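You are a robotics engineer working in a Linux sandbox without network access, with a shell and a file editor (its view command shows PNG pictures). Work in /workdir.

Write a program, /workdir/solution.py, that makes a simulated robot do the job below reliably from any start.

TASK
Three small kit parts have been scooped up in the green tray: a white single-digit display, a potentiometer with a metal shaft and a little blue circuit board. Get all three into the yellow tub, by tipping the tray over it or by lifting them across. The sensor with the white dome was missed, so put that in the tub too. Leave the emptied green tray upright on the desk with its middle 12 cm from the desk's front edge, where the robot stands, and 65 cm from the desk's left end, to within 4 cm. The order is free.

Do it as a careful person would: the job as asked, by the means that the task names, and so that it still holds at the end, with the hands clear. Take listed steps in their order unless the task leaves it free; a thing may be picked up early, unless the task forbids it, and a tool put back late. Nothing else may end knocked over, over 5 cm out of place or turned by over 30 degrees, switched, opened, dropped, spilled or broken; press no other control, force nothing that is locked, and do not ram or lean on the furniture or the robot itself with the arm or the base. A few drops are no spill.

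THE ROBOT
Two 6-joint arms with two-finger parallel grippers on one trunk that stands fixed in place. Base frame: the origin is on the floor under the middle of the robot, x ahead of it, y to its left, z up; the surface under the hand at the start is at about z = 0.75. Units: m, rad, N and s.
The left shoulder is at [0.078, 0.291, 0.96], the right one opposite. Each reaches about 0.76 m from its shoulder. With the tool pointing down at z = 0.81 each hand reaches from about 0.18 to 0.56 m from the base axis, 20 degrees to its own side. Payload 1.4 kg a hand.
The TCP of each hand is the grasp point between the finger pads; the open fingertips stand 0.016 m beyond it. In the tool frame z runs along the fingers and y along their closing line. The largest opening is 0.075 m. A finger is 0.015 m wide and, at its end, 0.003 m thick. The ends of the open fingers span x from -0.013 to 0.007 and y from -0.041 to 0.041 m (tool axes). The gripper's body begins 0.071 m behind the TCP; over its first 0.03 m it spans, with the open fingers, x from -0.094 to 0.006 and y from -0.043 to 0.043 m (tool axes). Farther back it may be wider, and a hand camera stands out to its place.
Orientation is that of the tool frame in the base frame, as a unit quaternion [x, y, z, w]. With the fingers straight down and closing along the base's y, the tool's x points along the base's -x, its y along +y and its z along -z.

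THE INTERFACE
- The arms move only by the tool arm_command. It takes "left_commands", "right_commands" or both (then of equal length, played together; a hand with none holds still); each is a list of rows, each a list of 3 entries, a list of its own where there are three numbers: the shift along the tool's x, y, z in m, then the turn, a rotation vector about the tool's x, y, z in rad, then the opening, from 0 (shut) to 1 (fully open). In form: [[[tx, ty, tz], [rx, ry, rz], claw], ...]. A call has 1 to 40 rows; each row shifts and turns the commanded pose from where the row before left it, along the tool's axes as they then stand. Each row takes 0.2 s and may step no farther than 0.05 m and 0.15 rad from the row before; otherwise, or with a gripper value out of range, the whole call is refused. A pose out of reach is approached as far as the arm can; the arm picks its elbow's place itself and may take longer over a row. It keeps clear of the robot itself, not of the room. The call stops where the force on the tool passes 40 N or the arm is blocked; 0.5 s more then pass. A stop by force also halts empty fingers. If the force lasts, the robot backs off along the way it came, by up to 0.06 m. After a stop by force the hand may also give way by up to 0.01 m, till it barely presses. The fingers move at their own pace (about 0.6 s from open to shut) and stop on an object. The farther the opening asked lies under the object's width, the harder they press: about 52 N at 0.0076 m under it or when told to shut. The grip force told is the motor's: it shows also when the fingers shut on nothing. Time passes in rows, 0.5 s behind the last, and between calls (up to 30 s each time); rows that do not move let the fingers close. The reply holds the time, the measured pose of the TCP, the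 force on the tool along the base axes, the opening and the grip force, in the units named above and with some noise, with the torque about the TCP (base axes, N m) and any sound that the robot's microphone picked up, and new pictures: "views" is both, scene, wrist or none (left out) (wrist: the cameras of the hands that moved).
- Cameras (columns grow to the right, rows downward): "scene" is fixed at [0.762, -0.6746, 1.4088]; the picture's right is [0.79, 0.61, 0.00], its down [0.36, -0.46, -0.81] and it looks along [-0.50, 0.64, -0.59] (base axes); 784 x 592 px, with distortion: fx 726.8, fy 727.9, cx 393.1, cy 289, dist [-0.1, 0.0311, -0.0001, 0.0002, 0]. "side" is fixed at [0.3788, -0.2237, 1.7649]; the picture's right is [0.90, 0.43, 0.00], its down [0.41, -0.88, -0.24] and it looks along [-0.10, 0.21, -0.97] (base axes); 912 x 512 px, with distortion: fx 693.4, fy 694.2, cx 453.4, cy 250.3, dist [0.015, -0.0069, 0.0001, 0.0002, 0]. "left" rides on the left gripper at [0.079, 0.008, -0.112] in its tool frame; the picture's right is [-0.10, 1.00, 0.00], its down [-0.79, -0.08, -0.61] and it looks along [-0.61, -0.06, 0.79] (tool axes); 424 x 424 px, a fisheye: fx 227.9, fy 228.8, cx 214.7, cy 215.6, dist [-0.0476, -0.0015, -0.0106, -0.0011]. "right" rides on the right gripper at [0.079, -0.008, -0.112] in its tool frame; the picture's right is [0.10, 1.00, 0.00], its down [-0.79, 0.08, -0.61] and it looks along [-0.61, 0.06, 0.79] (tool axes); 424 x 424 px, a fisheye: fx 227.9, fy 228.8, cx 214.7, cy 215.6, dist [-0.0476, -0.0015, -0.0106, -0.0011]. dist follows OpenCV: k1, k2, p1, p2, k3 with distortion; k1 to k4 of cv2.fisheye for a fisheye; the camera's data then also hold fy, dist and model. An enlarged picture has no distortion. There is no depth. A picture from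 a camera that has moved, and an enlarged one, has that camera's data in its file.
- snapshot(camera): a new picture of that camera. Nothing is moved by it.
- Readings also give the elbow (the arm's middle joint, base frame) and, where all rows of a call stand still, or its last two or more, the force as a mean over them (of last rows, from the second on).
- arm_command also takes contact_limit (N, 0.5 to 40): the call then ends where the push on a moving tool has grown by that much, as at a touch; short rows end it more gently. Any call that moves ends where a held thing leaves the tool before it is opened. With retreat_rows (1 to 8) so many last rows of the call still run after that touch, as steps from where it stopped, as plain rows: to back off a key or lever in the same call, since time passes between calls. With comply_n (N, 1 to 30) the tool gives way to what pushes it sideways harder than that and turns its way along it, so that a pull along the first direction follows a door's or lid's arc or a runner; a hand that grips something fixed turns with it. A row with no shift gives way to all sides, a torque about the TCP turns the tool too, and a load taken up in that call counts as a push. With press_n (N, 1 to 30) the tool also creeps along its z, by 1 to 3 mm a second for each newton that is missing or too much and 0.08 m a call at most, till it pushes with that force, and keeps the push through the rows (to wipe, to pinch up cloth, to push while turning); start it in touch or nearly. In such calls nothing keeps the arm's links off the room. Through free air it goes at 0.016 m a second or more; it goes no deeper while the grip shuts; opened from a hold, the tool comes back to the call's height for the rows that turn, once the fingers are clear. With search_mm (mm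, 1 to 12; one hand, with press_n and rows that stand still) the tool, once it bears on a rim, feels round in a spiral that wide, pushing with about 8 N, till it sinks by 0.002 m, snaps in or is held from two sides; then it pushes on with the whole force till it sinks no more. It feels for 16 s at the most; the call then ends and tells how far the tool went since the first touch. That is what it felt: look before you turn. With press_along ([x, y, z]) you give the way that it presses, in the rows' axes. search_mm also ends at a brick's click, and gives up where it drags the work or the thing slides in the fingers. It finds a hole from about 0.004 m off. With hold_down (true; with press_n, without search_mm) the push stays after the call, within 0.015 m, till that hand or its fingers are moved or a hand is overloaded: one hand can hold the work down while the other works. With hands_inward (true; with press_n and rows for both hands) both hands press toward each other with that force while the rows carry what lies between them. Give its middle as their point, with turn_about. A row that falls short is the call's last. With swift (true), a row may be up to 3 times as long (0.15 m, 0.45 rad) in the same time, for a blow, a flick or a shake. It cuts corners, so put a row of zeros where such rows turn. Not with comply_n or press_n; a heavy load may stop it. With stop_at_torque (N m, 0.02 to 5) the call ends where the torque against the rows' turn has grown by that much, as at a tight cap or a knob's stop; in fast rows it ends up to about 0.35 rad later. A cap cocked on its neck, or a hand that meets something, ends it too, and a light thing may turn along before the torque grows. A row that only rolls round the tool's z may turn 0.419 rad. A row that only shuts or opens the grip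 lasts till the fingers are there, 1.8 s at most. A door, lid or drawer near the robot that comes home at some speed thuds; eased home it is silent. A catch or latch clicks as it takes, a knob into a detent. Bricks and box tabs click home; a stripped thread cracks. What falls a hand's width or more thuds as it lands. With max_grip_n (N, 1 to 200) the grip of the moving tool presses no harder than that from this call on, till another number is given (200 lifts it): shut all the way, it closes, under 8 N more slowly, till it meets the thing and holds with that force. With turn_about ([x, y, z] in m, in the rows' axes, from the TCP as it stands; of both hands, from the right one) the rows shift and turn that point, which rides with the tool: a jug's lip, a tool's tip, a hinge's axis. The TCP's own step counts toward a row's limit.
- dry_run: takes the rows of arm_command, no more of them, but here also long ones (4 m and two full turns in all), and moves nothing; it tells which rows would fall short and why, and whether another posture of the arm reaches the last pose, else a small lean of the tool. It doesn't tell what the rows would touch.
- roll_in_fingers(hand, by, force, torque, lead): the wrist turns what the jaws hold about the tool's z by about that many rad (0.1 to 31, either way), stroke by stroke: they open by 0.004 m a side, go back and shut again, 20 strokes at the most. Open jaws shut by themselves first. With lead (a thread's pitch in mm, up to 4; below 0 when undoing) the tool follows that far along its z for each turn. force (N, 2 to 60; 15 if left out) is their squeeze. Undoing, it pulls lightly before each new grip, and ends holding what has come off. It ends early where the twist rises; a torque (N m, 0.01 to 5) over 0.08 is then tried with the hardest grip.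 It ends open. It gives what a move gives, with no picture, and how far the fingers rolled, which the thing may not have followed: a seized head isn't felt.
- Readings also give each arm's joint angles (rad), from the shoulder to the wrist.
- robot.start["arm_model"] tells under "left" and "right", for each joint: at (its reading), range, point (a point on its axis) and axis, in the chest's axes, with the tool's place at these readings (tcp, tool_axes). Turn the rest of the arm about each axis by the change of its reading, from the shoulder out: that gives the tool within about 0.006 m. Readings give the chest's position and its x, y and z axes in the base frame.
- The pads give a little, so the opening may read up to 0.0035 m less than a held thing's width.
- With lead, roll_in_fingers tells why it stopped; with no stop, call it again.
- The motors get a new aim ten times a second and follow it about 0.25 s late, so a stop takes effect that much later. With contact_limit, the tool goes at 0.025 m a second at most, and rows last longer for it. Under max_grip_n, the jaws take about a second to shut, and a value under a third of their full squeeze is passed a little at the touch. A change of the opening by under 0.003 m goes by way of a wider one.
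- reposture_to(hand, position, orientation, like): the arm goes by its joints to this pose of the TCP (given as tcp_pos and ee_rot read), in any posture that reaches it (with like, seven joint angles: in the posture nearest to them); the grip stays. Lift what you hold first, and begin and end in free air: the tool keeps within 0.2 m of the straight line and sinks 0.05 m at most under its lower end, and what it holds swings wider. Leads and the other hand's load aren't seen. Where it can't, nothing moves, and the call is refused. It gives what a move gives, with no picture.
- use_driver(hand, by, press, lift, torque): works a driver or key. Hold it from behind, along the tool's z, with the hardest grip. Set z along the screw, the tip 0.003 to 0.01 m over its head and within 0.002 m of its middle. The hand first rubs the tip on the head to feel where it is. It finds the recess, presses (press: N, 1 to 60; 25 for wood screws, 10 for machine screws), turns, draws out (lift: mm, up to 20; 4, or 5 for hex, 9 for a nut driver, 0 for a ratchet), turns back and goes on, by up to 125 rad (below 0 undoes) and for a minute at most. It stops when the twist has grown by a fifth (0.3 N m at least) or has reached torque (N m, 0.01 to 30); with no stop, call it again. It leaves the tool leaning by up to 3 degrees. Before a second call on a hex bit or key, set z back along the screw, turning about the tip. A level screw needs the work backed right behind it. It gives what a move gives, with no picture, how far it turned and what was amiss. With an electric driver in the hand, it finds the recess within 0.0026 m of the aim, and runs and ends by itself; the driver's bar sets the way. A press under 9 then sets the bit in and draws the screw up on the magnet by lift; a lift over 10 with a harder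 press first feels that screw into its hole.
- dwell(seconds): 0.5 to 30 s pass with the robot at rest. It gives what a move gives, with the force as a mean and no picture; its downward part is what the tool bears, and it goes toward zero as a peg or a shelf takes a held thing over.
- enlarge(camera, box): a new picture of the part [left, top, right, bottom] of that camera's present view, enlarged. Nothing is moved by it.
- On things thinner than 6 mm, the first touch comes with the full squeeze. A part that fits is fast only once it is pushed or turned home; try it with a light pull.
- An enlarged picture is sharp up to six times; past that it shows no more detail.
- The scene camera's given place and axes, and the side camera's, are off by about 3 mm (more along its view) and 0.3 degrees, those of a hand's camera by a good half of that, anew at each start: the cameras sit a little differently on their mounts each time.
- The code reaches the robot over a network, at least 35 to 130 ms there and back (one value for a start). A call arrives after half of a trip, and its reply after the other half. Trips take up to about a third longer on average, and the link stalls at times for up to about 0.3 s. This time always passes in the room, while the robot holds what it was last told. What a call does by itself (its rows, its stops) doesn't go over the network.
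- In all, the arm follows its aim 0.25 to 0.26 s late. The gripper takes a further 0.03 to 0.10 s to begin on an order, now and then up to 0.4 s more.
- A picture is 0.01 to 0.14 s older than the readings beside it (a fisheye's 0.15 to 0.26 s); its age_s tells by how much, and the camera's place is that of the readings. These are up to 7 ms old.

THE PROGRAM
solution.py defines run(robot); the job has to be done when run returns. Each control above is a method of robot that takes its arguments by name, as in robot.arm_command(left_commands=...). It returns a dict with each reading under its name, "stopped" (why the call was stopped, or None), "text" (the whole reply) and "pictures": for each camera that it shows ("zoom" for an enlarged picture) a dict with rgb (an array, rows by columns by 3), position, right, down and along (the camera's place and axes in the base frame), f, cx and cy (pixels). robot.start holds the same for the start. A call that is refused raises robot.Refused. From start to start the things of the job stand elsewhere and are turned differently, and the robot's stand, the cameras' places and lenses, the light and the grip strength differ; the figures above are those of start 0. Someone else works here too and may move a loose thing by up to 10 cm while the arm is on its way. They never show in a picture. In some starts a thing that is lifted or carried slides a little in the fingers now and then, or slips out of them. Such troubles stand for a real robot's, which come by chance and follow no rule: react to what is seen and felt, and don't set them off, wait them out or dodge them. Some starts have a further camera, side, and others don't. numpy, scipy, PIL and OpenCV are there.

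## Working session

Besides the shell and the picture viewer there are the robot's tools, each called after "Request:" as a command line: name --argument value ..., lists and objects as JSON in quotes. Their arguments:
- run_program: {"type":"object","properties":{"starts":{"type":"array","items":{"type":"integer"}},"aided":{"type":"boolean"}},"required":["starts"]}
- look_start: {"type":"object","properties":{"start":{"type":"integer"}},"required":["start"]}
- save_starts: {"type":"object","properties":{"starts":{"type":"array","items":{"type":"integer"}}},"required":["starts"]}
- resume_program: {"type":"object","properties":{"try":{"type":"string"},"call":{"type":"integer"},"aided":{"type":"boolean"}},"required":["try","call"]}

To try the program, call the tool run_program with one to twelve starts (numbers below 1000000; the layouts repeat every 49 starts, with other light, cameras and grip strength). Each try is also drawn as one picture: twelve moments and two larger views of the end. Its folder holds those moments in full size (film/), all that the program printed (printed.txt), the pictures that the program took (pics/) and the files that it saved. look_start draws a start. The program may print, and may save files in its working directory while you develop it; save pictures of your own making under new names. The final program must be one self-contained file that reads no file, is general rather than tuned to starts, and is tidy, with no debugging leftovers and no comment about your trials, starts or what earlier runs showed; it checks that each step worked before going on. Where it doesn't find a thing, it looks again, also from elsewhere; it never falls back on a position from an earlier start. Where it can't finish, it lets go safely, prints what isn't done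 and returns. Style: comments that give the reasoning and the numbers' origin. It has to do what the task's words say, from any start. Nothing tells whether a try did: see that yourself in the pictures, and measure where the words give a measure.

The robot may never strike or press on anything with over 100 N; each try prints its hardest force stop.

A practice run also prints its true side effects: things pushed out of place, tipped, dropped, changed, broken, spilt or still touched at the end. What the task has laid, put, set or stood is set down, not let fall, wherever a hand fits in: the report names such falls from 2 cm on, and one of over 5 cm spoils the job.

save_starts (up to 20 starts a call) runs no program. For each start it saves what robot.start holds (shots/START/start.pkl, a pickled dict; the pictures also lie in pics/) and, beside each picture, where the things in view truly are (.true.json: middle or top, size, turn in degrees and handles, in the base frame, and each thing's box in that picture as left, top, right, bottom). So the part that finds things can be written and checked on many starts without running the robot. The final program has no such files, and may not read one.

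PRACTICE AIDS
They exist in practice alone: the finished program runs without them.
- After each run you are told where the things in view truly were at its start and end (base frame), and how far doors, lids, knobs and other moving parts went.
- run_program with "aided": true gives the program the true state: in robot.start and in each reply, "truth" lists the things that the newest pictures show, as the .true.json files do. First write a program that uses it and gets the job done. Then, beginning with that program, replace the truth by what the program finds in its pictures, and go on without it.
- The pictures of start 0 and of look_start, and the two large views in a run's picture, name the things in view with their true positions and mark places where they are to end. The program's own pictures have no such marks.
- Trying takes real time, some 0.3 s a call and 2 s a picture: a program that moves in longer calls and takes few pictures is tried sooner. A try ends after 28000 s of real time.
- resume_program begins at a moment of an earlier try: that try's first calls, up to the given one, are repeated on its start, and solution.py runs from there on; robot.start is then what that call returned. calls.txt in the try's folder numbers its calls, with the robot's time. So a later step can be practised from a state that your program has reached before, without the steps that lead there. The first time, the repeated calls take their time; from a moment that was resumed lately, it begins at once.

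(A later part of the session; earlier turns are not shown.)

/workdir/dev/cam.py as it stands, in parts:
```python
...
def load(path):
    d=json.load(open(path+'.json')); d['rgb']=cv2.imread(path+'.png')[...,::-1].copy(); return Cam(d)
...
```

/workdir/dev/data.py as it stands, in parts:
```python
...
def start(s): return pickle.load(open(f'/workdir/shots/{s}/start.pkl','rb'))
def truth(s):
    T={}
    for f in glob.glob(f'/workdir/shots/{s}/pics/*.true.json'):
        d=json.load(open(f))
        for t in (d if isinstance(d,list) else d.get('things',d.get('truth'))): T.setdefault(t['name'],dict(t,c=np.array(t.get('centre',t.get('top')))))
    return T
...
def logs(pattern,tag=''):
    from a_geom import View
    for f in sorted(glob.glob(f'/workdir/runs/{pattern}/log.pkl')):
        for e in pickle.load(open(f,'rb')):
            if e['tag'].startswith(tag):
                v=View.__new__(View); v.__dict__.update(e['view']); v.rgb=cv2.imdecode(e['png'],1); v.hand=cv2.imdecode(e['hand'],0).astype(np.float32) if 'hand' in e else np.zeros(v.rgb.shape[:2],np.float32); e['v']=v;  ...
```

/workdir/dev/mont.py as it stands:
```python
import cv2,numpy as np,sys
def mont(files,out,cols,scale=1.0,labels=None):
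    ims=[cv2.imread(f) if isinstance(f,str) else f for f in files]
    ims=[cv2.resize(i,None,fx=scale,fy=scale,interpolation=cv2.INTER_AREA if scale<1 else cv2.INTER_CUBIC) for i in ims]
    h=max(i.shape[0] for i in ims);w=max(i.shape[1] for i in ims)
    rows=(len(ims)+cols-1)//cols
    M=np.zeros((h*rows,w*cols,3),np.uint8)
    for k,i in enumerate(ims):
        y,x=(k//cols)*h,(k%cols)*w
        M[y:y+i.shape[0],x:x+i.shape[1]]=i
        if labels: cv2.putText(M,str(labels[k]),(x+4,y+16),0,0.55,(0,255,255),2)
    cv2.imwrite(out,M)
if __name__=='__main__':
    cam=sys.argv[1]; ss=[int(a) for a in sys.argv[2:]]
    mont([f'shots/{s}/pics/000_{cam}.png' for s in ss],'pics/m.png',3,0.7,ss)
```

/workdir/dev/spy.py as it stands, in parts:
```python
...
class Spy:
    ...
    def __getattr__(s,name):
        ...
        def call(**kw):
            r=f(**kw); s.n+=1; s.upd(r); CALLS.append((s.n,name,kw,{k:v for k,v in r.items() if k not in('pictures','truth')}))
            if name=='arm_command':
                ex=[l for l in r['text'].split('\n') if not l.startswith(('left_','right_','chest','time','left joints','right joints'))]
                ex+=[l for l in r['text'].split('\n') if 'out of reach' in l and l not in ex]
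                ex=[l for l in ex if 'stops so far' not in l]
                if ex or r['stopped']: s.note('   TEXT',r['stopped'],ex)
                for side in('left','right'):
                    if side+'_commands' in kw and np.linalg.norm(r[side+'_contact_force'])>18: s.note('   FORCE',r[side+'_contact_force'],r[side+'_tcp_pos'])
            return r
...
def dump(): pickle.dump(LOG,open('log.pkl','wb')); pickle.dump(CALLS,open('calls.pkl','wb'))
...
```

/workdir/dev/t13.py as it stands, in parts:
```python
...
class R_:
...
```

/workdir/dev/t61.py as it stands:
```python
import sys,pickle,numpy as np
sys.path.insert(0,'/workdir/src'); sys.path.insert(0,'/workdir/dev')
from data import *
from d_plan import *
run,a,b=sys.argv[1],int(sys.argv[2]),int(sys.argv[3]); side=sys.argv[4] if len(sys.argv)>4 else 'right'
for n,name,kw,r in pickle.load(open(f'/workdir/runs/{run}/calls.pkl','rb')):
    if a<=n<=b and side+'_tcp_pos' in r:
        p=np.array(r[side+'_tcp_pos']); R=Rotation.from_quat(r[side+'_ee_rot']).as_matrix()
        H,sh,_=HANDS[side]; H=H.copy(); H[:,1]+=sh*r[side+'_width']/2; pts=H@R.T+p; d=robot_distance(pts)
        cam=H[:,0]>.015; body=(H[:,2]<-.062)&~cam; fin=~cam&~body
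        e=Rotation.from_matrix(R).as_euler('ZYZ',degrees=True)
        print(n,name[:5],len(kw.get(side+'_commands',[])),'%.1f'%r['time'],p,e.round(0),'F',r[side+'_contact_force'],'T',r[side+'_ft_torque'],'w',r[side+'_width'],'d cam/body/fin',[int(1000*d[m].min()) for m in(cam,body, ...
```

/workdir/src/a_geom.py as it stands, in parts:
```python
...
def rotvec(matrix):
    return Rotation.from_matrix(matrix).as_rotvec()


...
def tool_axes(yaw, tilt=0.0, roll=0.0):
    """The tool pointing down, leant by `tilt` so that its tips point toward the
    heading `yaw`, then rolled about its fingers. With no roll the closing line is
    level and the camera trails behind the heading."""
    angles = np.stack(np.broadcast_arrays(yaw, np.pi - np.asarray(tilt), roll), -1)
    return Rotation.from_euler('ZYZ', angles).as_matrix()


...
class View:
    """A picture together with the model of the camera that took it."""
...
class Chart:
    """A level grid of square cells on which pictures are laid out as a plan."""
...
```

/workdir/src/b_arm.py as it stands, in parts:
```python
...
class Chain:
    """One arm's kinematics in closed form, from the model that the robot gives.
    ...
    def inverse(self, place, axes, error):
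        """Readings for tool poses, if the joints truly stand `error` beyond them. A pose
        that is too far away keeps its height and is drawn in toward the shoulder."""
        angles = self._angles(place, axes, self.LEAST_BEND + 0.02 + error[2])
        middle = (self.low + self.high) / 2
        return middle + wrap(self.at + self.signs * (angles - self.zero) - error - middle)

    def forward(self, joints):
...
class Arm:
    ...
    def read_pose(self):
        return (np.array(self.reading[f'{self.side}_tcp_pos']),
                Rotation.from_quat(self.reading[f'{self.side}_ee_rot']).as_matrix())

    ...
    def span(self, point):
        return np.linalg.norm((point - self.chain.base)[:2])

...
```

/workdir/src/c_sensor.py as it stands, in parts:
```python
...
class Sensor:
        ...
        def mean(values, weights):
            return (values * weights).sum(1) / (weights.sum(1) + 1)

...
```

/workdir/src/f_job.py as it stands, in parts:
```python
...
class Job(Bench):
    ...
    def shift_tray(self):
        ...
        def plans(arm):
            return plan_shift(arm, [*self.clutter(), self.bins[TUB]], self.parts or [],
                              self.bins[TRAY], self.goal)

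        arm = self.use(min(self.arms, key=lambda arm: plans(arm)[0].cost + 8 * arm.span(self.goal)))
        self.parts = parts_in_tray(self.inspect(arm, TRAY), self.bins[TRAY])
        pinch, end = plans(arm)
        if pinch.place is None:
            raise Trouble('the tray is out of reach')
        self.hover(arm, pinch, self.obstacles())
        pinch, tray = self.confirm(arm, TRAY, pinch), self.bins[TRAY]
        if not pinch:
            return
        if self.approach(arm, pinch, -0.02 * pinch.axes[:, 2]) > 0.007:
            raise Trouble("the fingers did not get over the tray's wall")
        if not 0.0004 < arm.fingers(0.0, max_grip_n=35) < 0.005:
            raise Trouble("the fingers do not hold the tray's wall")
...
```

View /tmp/a.png

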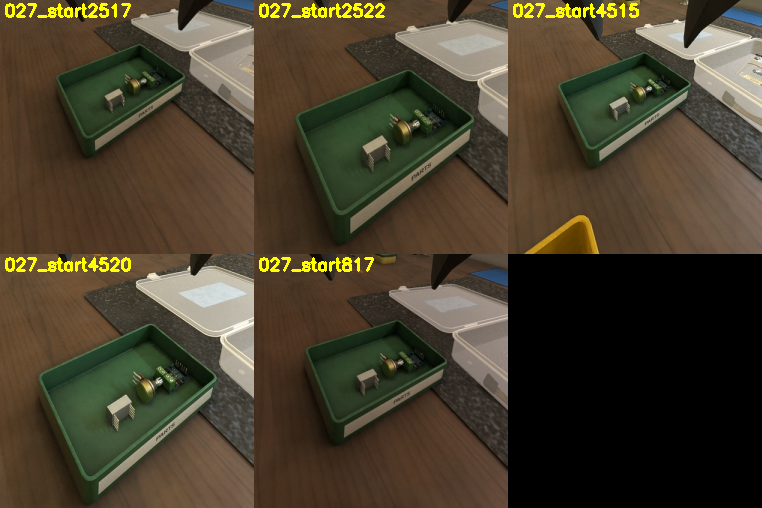

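```bash
cd /workdir/dev; cat > t63.py <<'E'
from data import *
from d_plan import *
T=truth(8)
for k,t in T.items():
    if np.linalg.norm((t['c']-[.68,-.06,0])[:2])<.2 and 'key' not in k: print(k,t['c'],t.get('size'),t.get('yaw'))
st=start(8); ch=Chart((.66,-.05),.14,.0004); v=View(st['pictures']['side'])
E
python t63.py; python t61.py 027_start8 30 35; python t61.py 027_start8 47 52;  python t61.py 027_start23 32 37; python t61.py 027_start11 28 36; python t61.py 027_start26 33 42
```

```text
motion sensor [ 0.719 -0.007  0.764] [0.025, 0.032, 0.024] -34.0
desk [ 0.75  -0.1    0.375] [1.9, 0.98, 0.75] -90.0
sleeved remote control [ 0.62  -0.244  0.756] [0.048, 0.11, 0.008] -168.0
jumper wire [0.634 0.071 0.755] [0.052, 0.039, 0.003] 0.0
31 arm_c 5 64.4 [ 0.6952 -0.0282  0.7867] [ 43. 123. -17.] F [15.6, 6.3, -4.3] T [-0.02, 0.09, -0.01] w 0.038 d cam/body/fin [426, 429, 453] elb 0.789 None
32 arm_c 1 65.2 [ 0.6973 -0.0289  0.7882] [ 42. 123. -18.] F [8.6, 3.4, -2.0] T [-0.01, 0.09, 0.02] w 0.038 d cam/body/fin [427, 431, 455] elb 0.791 None
33 arm_c 4 66.7 [ 0.7074 -0.018   0.7778] [ 43. 123. -17.] F [-11.9, -4.8, 3.3] T [0.01, -0.1, 0.04] w 0.038 d cam/body/fin [438, 441, 465] elb 0.506 None
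34 arm_c 1 67.7 [ 0.7062 -0.0172  0.7743] [ 43. 123. -17.] F [-12.3, -5.4, 2.6] T [0.03, -0.11, 0.04] w 0.038 d cam/body/fin [437, 440, 464] elb 0.489 None
35 arm_c 1 68.5 [ 0.7069 -0.0182  0.7742] [ 43. 123. -17.] F [-8.8, -3.6, 3.4] T [-0.01, -0.03, 0.02] w 0.038 d cam/body/fin [437, 441, 465] elb 0.489 None
48 arm_c 4 102.6 [ 0.6977 -0.0248  0.7819] [ 43. 123. -18.] F [8.1, 4.3, -2.0] T [0.02, 0.07, -0.01] w 0.038 d cam/body/fin [429, 432, 455] elb 0.75 None
49 arm_c 1 103.5 [ 0.6971 -0.0264  0.7846] [ 42. 123. -19.] F [-3.0, 0.2, -0.3] T [0.01, 0.08, 0.0] w 0.038 d cam/body/fin [428, 431, 455] elb 0.778 None
50 arm_c 1 104.4 [ 0.6976 -0.027   0.7869] [ 43. 122. -19.] F [9.5, 2.8, -2.7] T [-0.05, 0.07, -0.02] w 0.038 d cam/body/fin [429, 431, 455] elb 0.791 None
51 arm_c 1 105.3 [ 0.6992 -0.0267  0.7894] [ 42. 122. -19.] F [5.9, 3.6, -1.3] T [-0.03, 0.04, 0.07] w 0.038 d cam/body/fin [430, 432, 456] elb 0.789 None
52 arm_c 5 106.9 [ 0.7133 -0.0174  0.7841] [ 42. 121. -19.] F [-10.4, -4.4, 1.9] T [0.03, -0.09, 0.04] w 0.038 d cam/body/fin [444, 446, 470] elb 0.506 None
33 arm_c 6 61.6 [ 0.6953 -0.0254  0.7855] [ 43. 123. -17.] F [6.3, 2.8, -2.4] T [-0.06, 0.1, -0.04] w 0.0379 d cam/body/fin [425, 429, 453] elb 0.77 None
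34 arm_c 1 62.4 [ 0.6977 -0.0274  0.7898] [ 42. 122. -17.] F [-1.3, -0.8, -0.5] T [-0.01, -0.03, -0.05] w 0.0379 d cam/body/fin [427, 431, 455] elb 0.784 None
35 arm_c 1 63.1 [ 0.6965 -0.0272  0.7898] [ 42. 123. -17.] F [-5.7, -2.6, -0.3] T [0.01, -0.08, -0.02] w 0.0379 d cam/body/fin [425, 430, 454] elb 0.785 None
36 arm_c 1 63.9 [ 0.6978 -0.0262  0.7924] [ 43. 122. -18.] F [1.0, 0.5, -1.5] T [0.05, -0.02, -0.03] w 0.0379 d cam/body/fin [428, 431, 455] elb 0.785 None
37 arm_c 5 65.5 [ 0.7126 -0.016   0.7879] [ 42. 121. -18.] F [-10.1, -4.8, 1.3] T [0.04, -0.05, 0.04] w 0.0379 d cam/body/fin [442, 445, 470] elb 0.494 None
29 arm_c 6 53.9 [ 0.6961 -0.0207  0.7856] [ 39. 123. -23.] F [7.9, 4.5, -1.4] T [-0.01, 0.04, -0.06] w 0.0391 d cam/body/fin [424, 427, 452] elb 0.801 None
30 arm_c 1 54.8 [ 0.6971 -0.0207  0.7895] [ 39. 123. -24.] F [8.9, 3.8, -2.2] T [-0.03, 0.05, -0.05] w 0.0391 d cam/body/fin [425, 428, 453] elb 0.803 None
31 arm_c 1 55.6 [ 0.6961 -0.0211  0.7871] [ 39. 123. -24.] F [-0.7, 0.0, -0.5] T [-0.02, 0.01, -0.04] w 0.0391 d cam/body/fin [425, 427, 452] elb 0.806 None
32 arm_c 1 56.4 [ 0.6993 -0.0206  0.7937] [ 39. 123. -24.] F [-11.4, -3.5, 2.0] T [0.01, -0.05, -0.06] w 0.0391 d cam/body/fin [427, 430, 456] elb 0.787 None
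33 arm_c 5 58.0 [ 0.7128 -0.0109  0.7868] [ 39. 122. -24.] F [-6.3, -2.4, 1.8] T [-0.04, -0.08, 0.03] w 0.0391 d cam/body/fin [441, 444, 469] elb 0.473 None
34 arm_c 1 58.9 [ 0.7106 -0.011   0.7803] [ 39. 123. -23.] F [-13.2, -5.7, 3.5] T [0.02, -0.14, 0.03] w 0.0391 d cam/body/fin [439, 442, 467] elb 0.471 None
35 arm_c 5 61.3 [ 0.7111 -0.0106  0.7793] [ 39. 123. -23.] F [0.3, -0.1, 1.3] T [0.01, 0.02, 0.04] w 0.0248 d cam/body/fin [439, 442, 473] elb 0.473 None
36 arm_c 4 62.7 [ 0.7051 -0.0166  0.7933] [ 39. 123. -23.] F [13.8, 5.9, -3.7] T [-0.02, 0.06, -0.08] w 0.0248 d cam/body/fin [433, 436, 467] elb 0.639 None
34 arm_c 5 63.2 [ 0.6927 -0.0784  0.7815] [ 38. 129.  -4.] F [9.4, 2.3, -1.3] T [-0.01, 0.1, -0.08] w 0.043 d cam/body/fin [401, 430, 452] elb 0.775 None
35 arm_c 1 64.1 [ 0.6924 -0.0792  0.7811] [ 39. 129.  -4.] F [-1.1, -0.1, -1.2] T [0.01, -0.06, -0.08] w 0.043 d cam/body/fin [401, 430, 452] elb 0.775 None
36 arm_c 1 64.9 [ 0.6948 -0.0779  0.7866] [ 39. 128.  -4.] F [-7.1, -2.6, -1.3] T [-0.01, -0.03, -0.04] w 0.043 d cam/body/fin [404, 432, 454] elb 0.756 None
37 arm_c 5 66.5 [ 0.7081 -0.0687  0.7792] [ 39. 128.  -4.] F [-11.3, -3.7, 2.9] T [0.04, -0.08, 0.04] w 0.043 d cam/body/fin [418, 445, 467] elb 0.487 None
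38 arm_c 1 67.4 [ 0.7062 -0.0673  0.7753] [ 39. 128.  -4.] F [5.4, 1.4, 0.1] T [-0.03, 0.04, 0.04] w 0.043 d cam/body/fin [415, 444, 466] elb 0.476 None
39 arm_c 1 68.2 [ 0.7067 -0.0678  0.7751] [ 39. 128.  -4.] F [11.3, 3.3, 1.3] T [-0.41, 0.57, 0.07] w 0.043 d cam/body/fin [416, 444, 466] elb 0.476 None
40 arm_c 5 70.8 [ 0.7066 -0.0673  0.7747] [ 39. 128.  -4.] F [0.8, 0.1, 1.4] T [-0.14, 0.17, 0.04] w 0.0231 d cam/body/fin [416, 444, 473] elb 0.476 None
41 arm_c 4 72.2 [ 0.6987 -0.0726  0.7817] [ 39. 129.  -3.] F [13.0, 4.7, -2.5] T [-0.04, 0.1, -0.05] w 0.0231 d cam/body/fin [408, 437, 465] elb 0.628 None
42 arm_c 8 75.2 [ 0.6988 -0.0721  0.8425] [ 39. 129.  -4.] F [4.5, 2.0, -0.3] T [0.06, 0.09, 0.02] w 0.0 d cam/body/fin [408, 438, 473] elb 0.534 stopped in row 8 (right hand): the held 
```

```bash
cd /workdir/dev; python - <<'E'
from data import *
ims=[];lab=[]
for p,ns in(('027_start8',(22,24,27,30)),('027_start26',(30,33,50,66)),('027_start11',(25,28))):
  for e in logs(p):
    if e['n'] in ns and e['tag'].startswith(('zoom','wide')): ims.append(np.ascontiguousarray(e['v'].rgb[::-1,::-1,::-1])); lab.append(e['run']+' '+str(e['n']))
mont(ims,'/tmp/a.png',4,.8,lab)
E
```

```text
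(no output)
```

View /tmp/a.png

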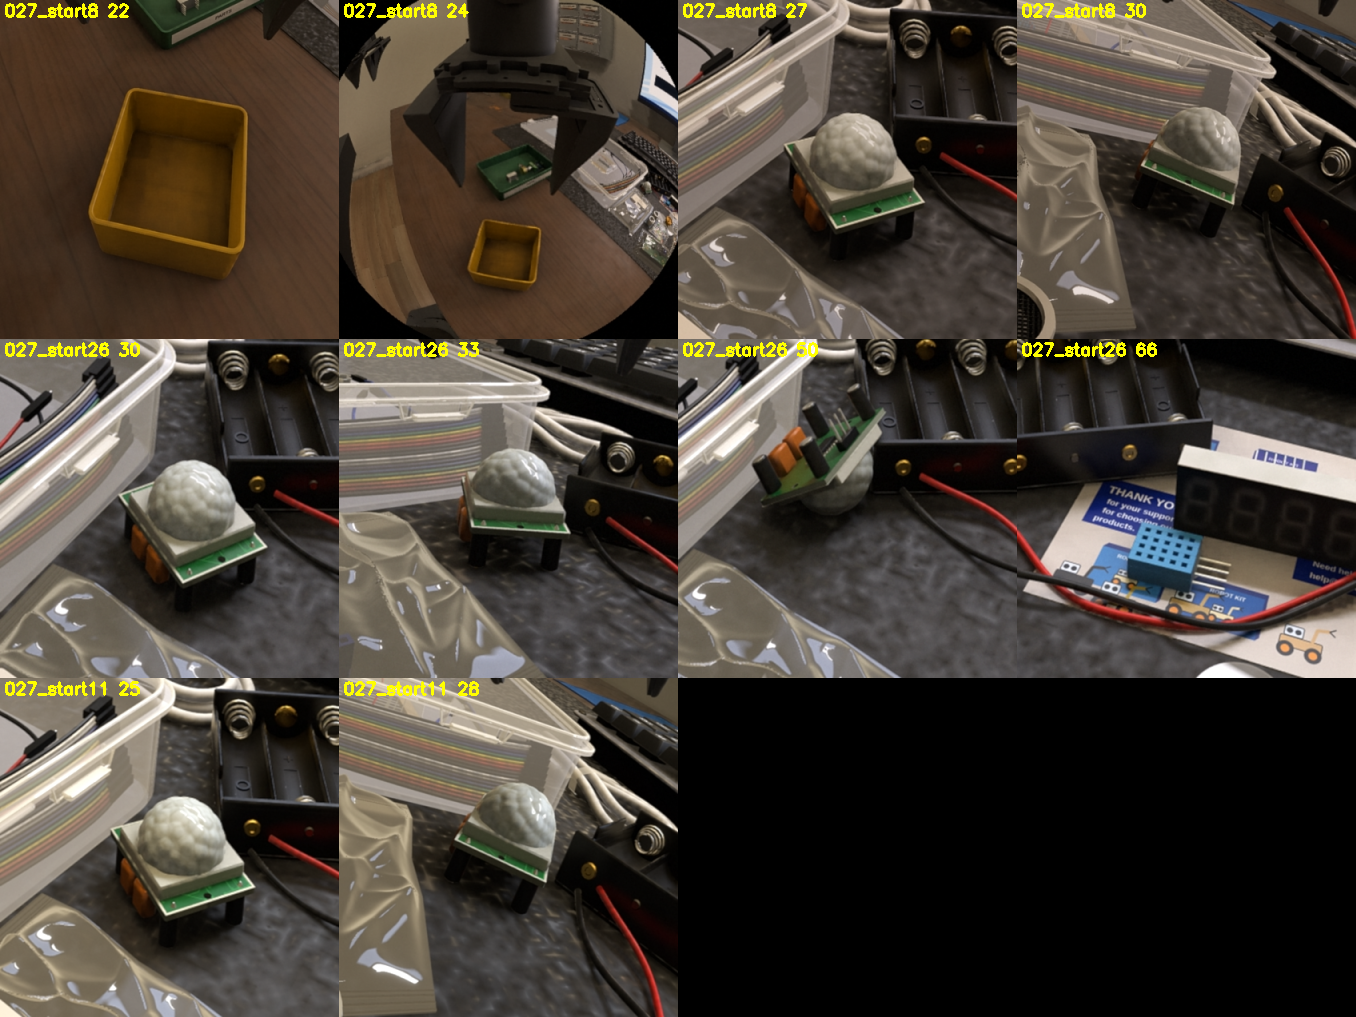

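```bash
cd /workdir/dev; cat > t64.py <<'E'
# joint lag (aim - reading) against direction and span, from logged calls
from t13 import *
import warnings; warnings.simplefilter('ignore')
D=[]
for f in sorted(glob.glob('/workdir/runs/02[4-9]_start*/calls.pkl')+glob.glob('/workdir/runs/03*_start*/calls.pkl')):
    s=int(f.split('start')[1].split('/')[0])
    if s>59: continue
    st=start(s); C=pickle.load(open(f,'rb'))
    for side in('left','right'):
        a=Arm(R_(st),side); ch=a.chain; P,R=ch.forward(a.joints); q0=a.joints; hist=[a.joints]
        for n,name,kw,r in C:
            if side+'_commands' not in kw: continue
            rows=kw[side+'_commands']; aims=[]
            for t,w,o in rows: P=P+R@np.array(t); R=R@rot(w); aims.append(ch.inverse(P,R,np.array([0,0,-.22,0,0,0])))
            a.reading=r; q=a.joints
            if r['stopped'] or any('out of reach' in k for k in r): P,R=ch.forward(q); q0=q; continue
            aims=np.array(aims)
            if len(rows)>=4 and np.ptp(aims,axis=0).max()>.01:
                last=aims[-1]-aims[-4]; p,ax=ch.forward(q)
                D.append((s,n,side=='left',a.span(p),p[2],np.linalg.norm(r[side+'_ft_torque']),*q,*(aims[-1]-q),*last,*(q-q0)))
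            q0=q
D=np.array(D); pickle.dump(D,open('/tmp/D.pkl','wb')); print(D.shape)
for j in range(6):
    print('joint',j)
    for lo,hi in((.15,.3),(.3,.4),(.4,.5),(.5,.6),(.6,.68),(.68,.8)):
        out=[]
        for sg in(1,-1):
            m=(D[:,3]>lo)&(D[:,3]<hi)&(sg*D[:,18+j]>.006)&(sg*D[:,24+j]>.015)
            x=D[m,12+j]*1000
            out.append('%3d %6.1f ±%4.1f'%(m.sum(),np.median(x),1.48*np.median(abs(x-np.median(x)))) if m.sum() else ' '*16)
        print('  span',lo,hi,' | '.join(out))
E
python t64.py
```

```text
(734, 30)
joint 0
  span 0.15 0.3  37    2.7 ± 5.1 | 110   -4.2 ± 4.3
  span 0.3 0.4  36    3.9 ± 2.1 |  31   -3.6 ± 1.9
  span 0.4 0.5  35    3.9 ± 1.1 |  35   -4.3 ± 2.2
  span 0.5 0.6   9    3.4 ± 1.6 |   3   -2.7 ± 1.0
  span 0.6 0.68  39    3.8 ± 1.8 |  13   -2.9 ± 2.8
  span 0.68 0.8   3    4.8 ± 0.2 |  18   -4.5 ± 2.2
joint 1
  span 0.15 0.3  93    6.0 ± 7.7 | 144   -9.0 ± 4.7
  span 0.3 0.4  92   10.0 ± 3.5 | 117  -15.4 ± 6.0
  span 0.4 0.5  80   11.1 ± 5.7 |  30  -15.5 ± 4.1
  span 0.5 0.6  11   13.8 ± 6.0 |   5  -16.2 ± 3.3
  span 0.6 0.68  41   13.8 ± 8.1 |  11  -15.4 ± 4.2
  span 0.68 0.8  44   23.8 ±13.0 |  41  -15.7 ±10.8
joint 2
  span 0.15 0.3 152  224.9 ± 5.6 |  75  208.5 ± 5.2
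  span 0.3 0.4  99  226.0 ± 6.4 |  73  212.4 ± 6.7
  span 0.4 0.5  39  225.7 ± 5.3 |  66  212.1 ±13.0
  span 0.5 0.6   4  220.3 ± 2.9 |  10  208.0 ±10.3
  span 0.6 0.68  12  225.3 ±17.1 |  39  212.9 ±15.5
  span 0.68 0.8  22  227.0 ±13.4 |  53  205.8 ±23.4
joint 3
  span 0.15 0.3 109    6.3 ± 6.1 |  91   -3.6 ± 6.1
  span 0.3 0.4  86    5.9 ± 6.9 | 121   -5.9 ± 5.5
  span 0.4 0.5  58    4.9 ± 9.6 |  52   -5.8 ± 7.2
  span 0.5 0.6  13    6.1 ± 7.9 |   3   -2.1 ± 3.1
  span 0.6 0.68   5    6.4 ± 7.5 |  20   -1.2 ± 7.2
  span 0.68 0.8  43    6.4 ±15.0 |  29   -5.3 ±10.2
joint 4
  span 0.15 0.3  38    5.4 ± 3.2 |  29   -6.4 ± 3.2
  span 0.3 0.4  15    5.3 ± 2.2 |  16   -4.9 ± 2.1
  span 0.4 0.5  21    5.9 ± 2.6 |  14   -4.9 ± 3.6
  span 0.5 0.6   2    4.9 ± 1.4 |   4   -3.6 ± 3.4
  span 0.6 0.68                  |   2   -9.9 ± 0.1
  span 0.68 0.8   9    2.6 ± 6.4 |  25   -6.0 ± 2.7
joint 5
  span 0.15 0.3  73    4.9 ± 4.3 |  54   -4.2 ± 5.2
  span 0.3 0.4  34    4.7 ± 4.1 |  28   -4.0 ± 3.9
  span 0.4 0.5  25    5.8 ± 2.1 |  25   -4.6 ± 3.8
  span 0.5 0.6   5    5.0 ± 4.8 |   4   -6.9 ± 0.5
  span 0.6 0.68   2    7.1 ± 0.6 |   3   -1.7 ± 6.2
  span 0.68 0.8   7    6.0 ± 3.1 |  24   -6.2 ± 1.9
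```

```bash
cd /workdir/dev; sed -i 's/ch.inverse(P,R,np.array(\[0,0,-.22,0,0,0\]))/ch.inverse(P,R,np.zeros(6))/; s/^D=\[\]/D=[]; Chain.LEAST_BEND=-.02/' t64.py; python t64.py | sed -n 9,29p; python - <<'E'
import pickle,numpy as np
np.set_printoptions(suppress=True,linewidth=200,precision=1)
D=pickle.load(open('/tmp/D.pkl','rb'))
for d in D[(D[:,3]>.66)][-40:]: print(int(d[0]),int(d[1]),'%.3f %.3f T%.2f'%tuple(d[3:6]),'lag',d[12:18]*1000,'last',d[18:24]*1000)
E
```

```text
joint 1
  span 0.15 0.3  93    6.0 ± 7.7 | 144   -9.0 ± 4.7
  span 0.3 0.4  92   10.0 ± 3.5 | 117  -15.4 ± 6.0
  span 0.4 0.5  80   11.1 ± 5.7 |  30  -15.5 ± 4.1
  span 0.5 0.6  11   13.8 ± 6.0 |   5  -16.2 ± 3.3
  span 0.6 0.68  41   13.8 ± 8.1 |  11  -15.4 ± 4.2
  span 0.68 0.8  44   23.8 ±13.0 |  41  -15.7 ±10.8
joint 2
  span 0.15 0.3 152    4.9 ± 5.6 |  75  -11.5 ± 5.2
  span 0.3 0.4  99    6.0 ± 6.4 |  73   -7.6 ± 6.7
  span 0.4 0.5  39    5.7 ± 5.3 |  66   -7.9 ±13.0
  span 0.5 0.6   4    0.3 ± 2.9 |  10  -12.0 ±10.3
  span 0.6 0.68  12    5.3 ±17.1 |  39   -7.1 ±15.5
  span 0.68 0.8  22    7.0 ±13.4 |  53  -14.2 ±23.4
joint 3
  span 0.15 0.3 109    6.3 ± 6.1 |  91   -3.6 ± 6.1
  span 0.3 0.4  86    5.9 ± 6.9 | 121   -5.9 ± 5.5
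  span 0.4 0.5  58    4.9 ± 9.6 |  52   -5.8 ± 7.2
  span 0.5 0.6  13    6.1 ± 7.9 |   3   -2.1 ± 3.1
  span 0.6 0.68   5    6.4 ± 7.5 |  20   -1.2 ± 7.2
  span 0.68 0.8  43    6.4 ±15.0 |  29   -5.3 ±10.2
8 221 0.701 0.785 T0.26 lag [ -3.8 -19.6  16.7 -17.5  -3.5  -4.1] last [  -9.2  -43.3  198.9 -163.8  -15.9  -10.6]
8 222 0.719 0.786 T0.19 lag [ 6.  22.5 -3.8  1.7 -0.8  5.9] last [  14.2  139.4 -256.5  111.3   15.8   13.3]
8 224 0.719 0.842 T0.16 lag [  1.6 -18.1  13.7 -10.4  -2.   -2.5] last [ -1.2 -38.6 -34.5  65.   -3.9  -3. ]
8 232 0.704 0.823 T0.06 lag [ -2.3  21.  -10.1  -2.   -3.1  -8.7] last [ -14.7  154.3 -159.9  -42.9  -70.9  -49.9]
8 235 0.693 0.790 T0.46 lag [ -5.   -2.4  15.3 -22.    3.6   3. ] last [  -4.6  -30.7  144.3 -122.1    6.     4.7]
8 239 0.705 0.788 T0.90 lag [  5.   51.2 -13.6 -42.7   1.7 -10.2] last [   4.5  137.4 -236.2  107.3    6.3   -2. ]
8 241 0.703 0.841 T0.03 lag [  1.6 -16.7   4.   -4.3  -3.5  -3.9] last [ -1.3 -42.4 -24.8  56.2  -5.   -0.3]
11 26 0.714 0.823 T0.08 lag [-6.1  9.1  3.7  3.  -6.4 -4.9] last [ -10.2  158.6 -212.4   36.3  -68.1 -131.1]
11 29 0.695 0.786 T0.07 lag [ -4.  -13.2  -7.    1.5  -6.4 -11.8] last [  -6.8  -39.9  150.2 -106.8   -5.    -4.1]
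11 33 0.714 0.786 T0.09 lag [  3.2  23.3 -23.   16.2   5.8   4.6] last [   6.5  127.  -217.9  101.7    7.9    4.8]
11 36 0.704 0.793 T0.10 lag [ -3.9 -16.6   2.4 -12.7  -8.1  -9.6] last [ -7.9 -98.9 148.1 -47.9 -11.9 -13. ]
11 37 0.706 0.850 T0.10 lag [ -4.3 -17.9  -0.3  -1.7   0.9  -3.6] last [ -0.4 -42.4 -33.9  68.7  -1.7  -2. ]
23 30 0.709 0.824 T0.11 lag [ -6.9  32.3 -44.4  32.4  -6.2 -11.8] last [ -11.1  145.  -201.1   46.4  -66.1 -105.8]
23 33 0.692 0.785 T0.12 lag [ -4.4 -25.9  17.4 -18.5   2.6  -5.8] last [  -8.4  -31.2  137.8 -100.1   -1.1  -14.2]
23 37 0.712 0.788 T0.08 lag [  4.2  21.3 -26.7  24.3   7.4   1.6] last [   6.1  121.9 -222.9  102.4    8.     7.2]
23 39 0.711 0.845 T0.05 lag [ -0.7  -8.4 -19.9  12.    2.4  -4.4] last [ -0.8 -29.3 -30.1  48.1   0.1   0.3]
23 47 0.699 0.819 T0.10 lag [ -7.5   5.8 -11.8  12.7  -7.6  -6.3] last [  -7.4  200.1 -250.9   27.4  -53.   -56.1]
23 50 0.683 0.788 T0.15 lag [ -8.3 -20.5   6.  -12.3  -4.4  -4.7] last [  -8.8  -35.5  139.4 -101.3   -3.1   -2.5]
23 54 0.702 0.784 T0.14 lag [  0.4  20.1 -32.8  24.2   3.8   3.2] last [   5.5  123.8 -219.8   99.2    2.2    1.1]
23 56 0.700 0.845 T0.06 lag [ -1.5 -15.4 -17.1   9.4   2.4   2.2] last [  0.8 -42.1 -40.9  74.8   1.2   0.9]
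23 64 0.710 0.829 T0.09 lag [ -6.   19.4 -28.1  19.4  -6.4  -3. ] last [  -9.7  185.2 -254.4   60.7  -85.3 -138.1]
23 67 0.697 0.791 T0.12 lag [ -6.1 -23.6   2.4  -3.6   4.   -3.7] last [  -5.   -30.8  156.9 -122.5    8.   -20. ]
23 68 0.714 0.792 T0.10 lag [  2.7  41.5 -67.1  46.1   8.    4.2] last [  12.6  154.1 -282.7  129.5    5.8   13.3]
23 70 0.715 0.849 T0.02 lag [ -1.1  -2.8 -32.4  20.5   2.9   1.9] last [  0.  -30.2 -32.1  58.    1.3   0.6]
26 31 0.686 0.817 T0.10 lag [ -3.5  36.8 -49.9  30.1  -7.   -7.4] last [ -26.7  205.6 -236.1    3.9 -124.  -127.6]
26 34 0.670 0.781 T0.13 lag [ -4.8 -11.4  -9.1   2.2 -10.   -5.9] last [ -13.7  -41.6  175.8 -125.2  -25.   -17.3]
26 37 0.688 0.780 T0.10 lag [  6.   26.3 -29.5  15.3   8.1  10.4] last [   7.7  114.4 -199.8   82.4    6.7    6.6]
26 41 0.678 0.781 T0.12 lag [ -2.9 -15.4  -5.8  -4.9  -4.   -5.4] last [ -8.9 -88.5 128.1 -38.4 -11.4 -11. ]
8 28 0.706 0.820 T0.14 lag [ -4.2  38.4 -51.9  24.3  -9.2  -5.6] last [  -9.3  153.8 -212.    44.8  -66.4 -111.3]
8 31 0.691 0.787 T0.09 lag [ -2.4 -10.2  -0.3  -4.8  -2.8  -3.3] last [  -8.8  -45.3  190.4 -143.7   -9.5   -4.5]
8 33 0.707 0.778 T0.11 lag [  2.8  32.8 -44.7  23.    2.1   6.3] last [  12.4  156.6 -288.7  134.     1.6   12.5]
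8 37 0.699 0.829 T0.09 lag [  1.4  12.3 -39.5  17.9  -1.2   1.8] last [  2.9 -29.4 -18.4  74.4  -1.4   2.9]
8 45 0.702 0.800 T0.09 lag [ -4.7  25.1 -43.6  28.5  -6.   -5.2] last [  -9.2  165.7 -198.6   37.8  -78.  -130. ]
8 48 0.695 0.781 T0.07 lag [ -4.4 -17.   10.9  -9.8   3.6  -6.4] last [ -10.2  -74.6  215.9 -177.1    6.6  -20. ]
8 52 0.712 0.784 T0.10 lag [  4.4  34.1 -44.5  28.4   4.4   4.9] last [   6.7  122.2 -225.2  105.3    4.4    3.1]
8 54 0.710 0.837 T0.09 lag [ -0.3   5.6 -54.7  30.   -1.3   1.6] last [ -1.4 -31.2 -45.7  78.2  -2.7   0.4]
8 62 0.699 0.819 T0.08 lag [ -6.1  22.2 -16.6   6.8  -7.4  -7.1] last [  -6.   189.  -224.3    4.   -43.7  -43.2]
8 65 0.684 0.784 T0.10 lag [ -5.3 -21.   17.5 -18.   -6.4  -7. ] last [  -7.6  -33.5  149.4 -111.5   -8.    -5.8]
8 68 0.702 0.782 T0.05 lag [  1.4  22.7 -11.8   3.8   3.8  -1.3] last [   6.1  124.4 -227.8  102.1    7.     2.4]
8 70 0.700 0.839 T0.12 lag [  3.3 -14.9 -14.6  11.4   3.9  -4.3] last [  0.1 -40.1 -50.4  83.8   1.4   0.1]
```

```bash
cd /workdir/dev; cat notes.txt | head -60; grep -l reposture *.py; cat > t65.py <<'E'
# is the robot's commanded pose offset from my aim by a rigid transform?
from t13 import *
import warnings; warnings.simplefilter('ignore')
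Chain.LEAST_BEND=-.02
for f in sorted(glob.glob('/workdir/runs/%s_start*/calls.pkl'%sys.argv[1])):
    s=int(f.split('start')[1].split('/')[0])
    if s>59: continue
    st=start(s); C=pickle.load(open(f,'rb'))
    for side in('left','right'):
        a=Arm(R_(st),side); ch=a.chain; P,R=ch.forward(a.joints); P0,R0=P,R; q0=a.joints; rp,rr=a.read_pose; E=[]; M=[]
        for n,name,kw,r in C:
            if side+'_commands' not in kw: continue
            rows=kw[side+'_commands']; aims=[]
            for t,w,o in rows: P=P+R@np.array(t); R=R@rot(w); aims.append(ch.inverse(P,R,np.zeros(6)))
            a.reading=r; q=a.joints; M.append(ch.forward(q)[0]-a.read_pose[0])
            if r['stopped'] or any('out of reach' in k for k in r): break
            aims=np.array(aims)
            if len(rows)>=4 and np.linalg.norm(r[side+'_ft_torque'])<.25:
                last=aims[-1]-aims[-4]; sg=np.sign(last)*(abs(last)>.012)*(np.sign(last)*(q-q0)>.02)
                E.append((P,R,q,sg,a.span(P)))
            q0=q
        if len(E)<10: continue
        Ps,Rs,Q,SG,SP=map(np.array,zip(*E))
        def res(x):
            T=rot(x[:3]); lag=ch.inverse(P0+x[3:6]+(Ps-P0)@T.T,T@Rs,np.zeros(6))-Q
            fr=np.tile(x[6:12],(len(Q),1)); fr[:,1]+=x[12]*(SP-.4); d=lag-SG*fr; d[:,1]-=x[13]*SP
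            w=np.ones_like(d); w[:,1:4]*=np.clip((Q[:,2:3]-.24)/1.,0,1)
            return np.r_[(d*abs(SG)*w).ravel(),x[12:]*.05]
        f0=least_squares(res,np.r_[np.zeros(6),Arm.FRICTION,0,0],loss='soft_l1',f_scale=.002); x=f0.x*1000
        print(s,side[0],len(E),'rot',x[:3].round(),'nominal',(rotvec(tool_axes(0.)@rr.T)*1000).round(),'shift',x[3:6].round(1),'fr',x[6:12].round(1),x[12:].round(),'rms %.1f'%(1000*np.sqrt(np.mean(f0.fun[f0.fun!=0]**2))),'model',(np.abs(M).max(0)*1000).round(1))
E
python t65.py '02[5-7]'
```

```text
14 r 24 rot [ 0.  7. -2.] nominal [  96.  698. -264.] shift [-0.6  0.2 -1.5] fr [ 4.1 14.1  8.7  6.4  7.9  5.5] [10. -1.] rms 3.4 model [0.6 0.7 0.9]
28 r 65 rot [-1.  1. -0.] nominal [-2.  6.  6.] shift [-0.3 -0.   0.6] fr [ 3.  11.8  5.3  4.   4.1  5.9] [15. -7.] rms 4.2 model [0.6 0.8 0.6]
3 l 55 rot [ 2.  0. -0.] nominal [12. -0.  4.] shift [-0.5  0.3 -0.5] fr [ 3.7 12.5  9.   6.5  5.2  5.1] [28. -2.] rms 4.8 model [0.8 0.8 0.7]
3 r 20 rot [-2. -2. -0.] nominal [14. -2.  2.] shift [ 0.8 -0.4  0.7] fr [ 3.3 12.2  6.4  5.3  8.7  3.9] [23. -5.] rms 4.7 model [0.9 0.9 1.2]
6 r 22 rot [-0.  4.  2.] nominal [  96.  686. -280.] shift [ 0.2  0.1 -0.8] fr [ 2.2 12.1  5.   3.4  5.3  7.5] [23.  6.] rms 3.2 model [0.6 0.5 0.7]
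8 l 59 rot [-1. -2. -2.] nominal [ 8. -2.  2.] shift [ 0.6 -0.5  1.6] fr [ 4.2 14.9  5.4  3.7  5.2  3.6] [ 41. -16.] rms 4.3 model [0.7 0.7 0.8]
8 r 26 rot [-2.  4. -0.] nominal [ 8. -4.  4.] shift [ 0.4 -0.  -0.9] fr [ 2.  11.3  7.7  4.9  4.9  5.5] [18.  5.] rms 2.3 model [0.9 0.7 1.1]
11 l 55 rot [-1.  0.  1.] nominal [ 6. -2.  6.] shift [-0.8 -0.2  0.1] fr [ 3.7 12.7  8.   6.2  5.5  4.8] [ 16. -10.] rms 4.3 model [0.7 0.9 0.6]
11 r 35 rot [-6.  6. -2.] nominal [ 8. -8.  2.] shift [-0.7  0.   0.4] fr [ 2.6 12.6  1.9  9.1  4.4  8.2] [4. 5.] rms 4.8 model [0.7 1.  1.1]
14 r 70 rot [-3.  3.  0.] nominal [  96.  698. -264.] shift [-0.8 -0.3 -2.1] fr [ 5.5 12.   6.5  5.9  6.6  7.1] [20.  5.] rms 4.7 model [0.6 0.7 1.2]
6 r 74 rot [-0. -0.  1.] nominal [  96.  686. -280.] shift [ 0.2 -1.6  0.4] fr [ 2.3 12.1  6.9  6.2  4.6  4.5] [21. -4.] rms 4.3 model [0.7 0.8 0.9]
8 l 55 rot [1. 2. 0.] nominal [ 8. -2.  2.] shift [-0.2  0.2  0.3] fr [ 3.9 15.5  7.5  5.   7.4  4.9] [37. -9.] rms 4.2 model [0.7 0.6 0.7]
8 r 34 rot [1. 0. 0.] nominal [ 8. -4.  4.] shift [ 0.4 -0.6  0.9] fr [3.8 9.2 5.8 3.3 5.5 5.7] [24. -0.] rms 3.5 model [0.6 0.9 1.2]
11 r 11 rot [-5. -1. -0.] nominal [ 8. -8.  2.] shift [-0.3 -0.3  2. ] fr [ 3.9 10.5  0.9  5.8  4.1  8.9] [45.  7.] rms 3.4 model [0.5 1.1 0.7]
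23 r 25 rot [1. 3. 1.] nominal [ 4. -8.  0.] shift [-0.6  0.9 -0.9] fr [ 3.7 12.5  8.6 10.6  6.7  2.9] [25. -3.] rms 3.3 model [0.6 0.8 1.1]
25 r 13 rot [-3. -1. -1.] nominal [ 6. -8.  0.] shift [ 0.9 -0.2  0.5] fr [ 1.4 11.2  4.9  4.4  4.5  6.2] [14.  4.] rms 2.4 model [0.5 0.7 1.1]
26 r 10 rot [-4. -7. -3.] nominal [12. -0.  4.] shift [-1.7  0.1  2.7] fr [ 4.2 15.1  6.4  3.   4.  10.2] [ 12. -11.] rms 2.0 model [0.4 0.7 1. ]
45 r 16 rot [-12.  -2.  -4.] nominal [ 8. -4.  0.] shift [-0.2 -1.5  1.1] fr [-0.9 15.6  2.9  3.7  4.5  8.2] [4. 5.] rms 3.1 model [0.9 0.7 0.8]
8 r 24 rot [-1. -0. -3.] nominal [ 8. -4.  4.] shift [-1.1 -0.2  0.3] fr [ 3.  14.7 10.1  7.4  5.8  6.6] [ 8. -0.] rms 3.0 model [0.8 0.7 1.1]
```

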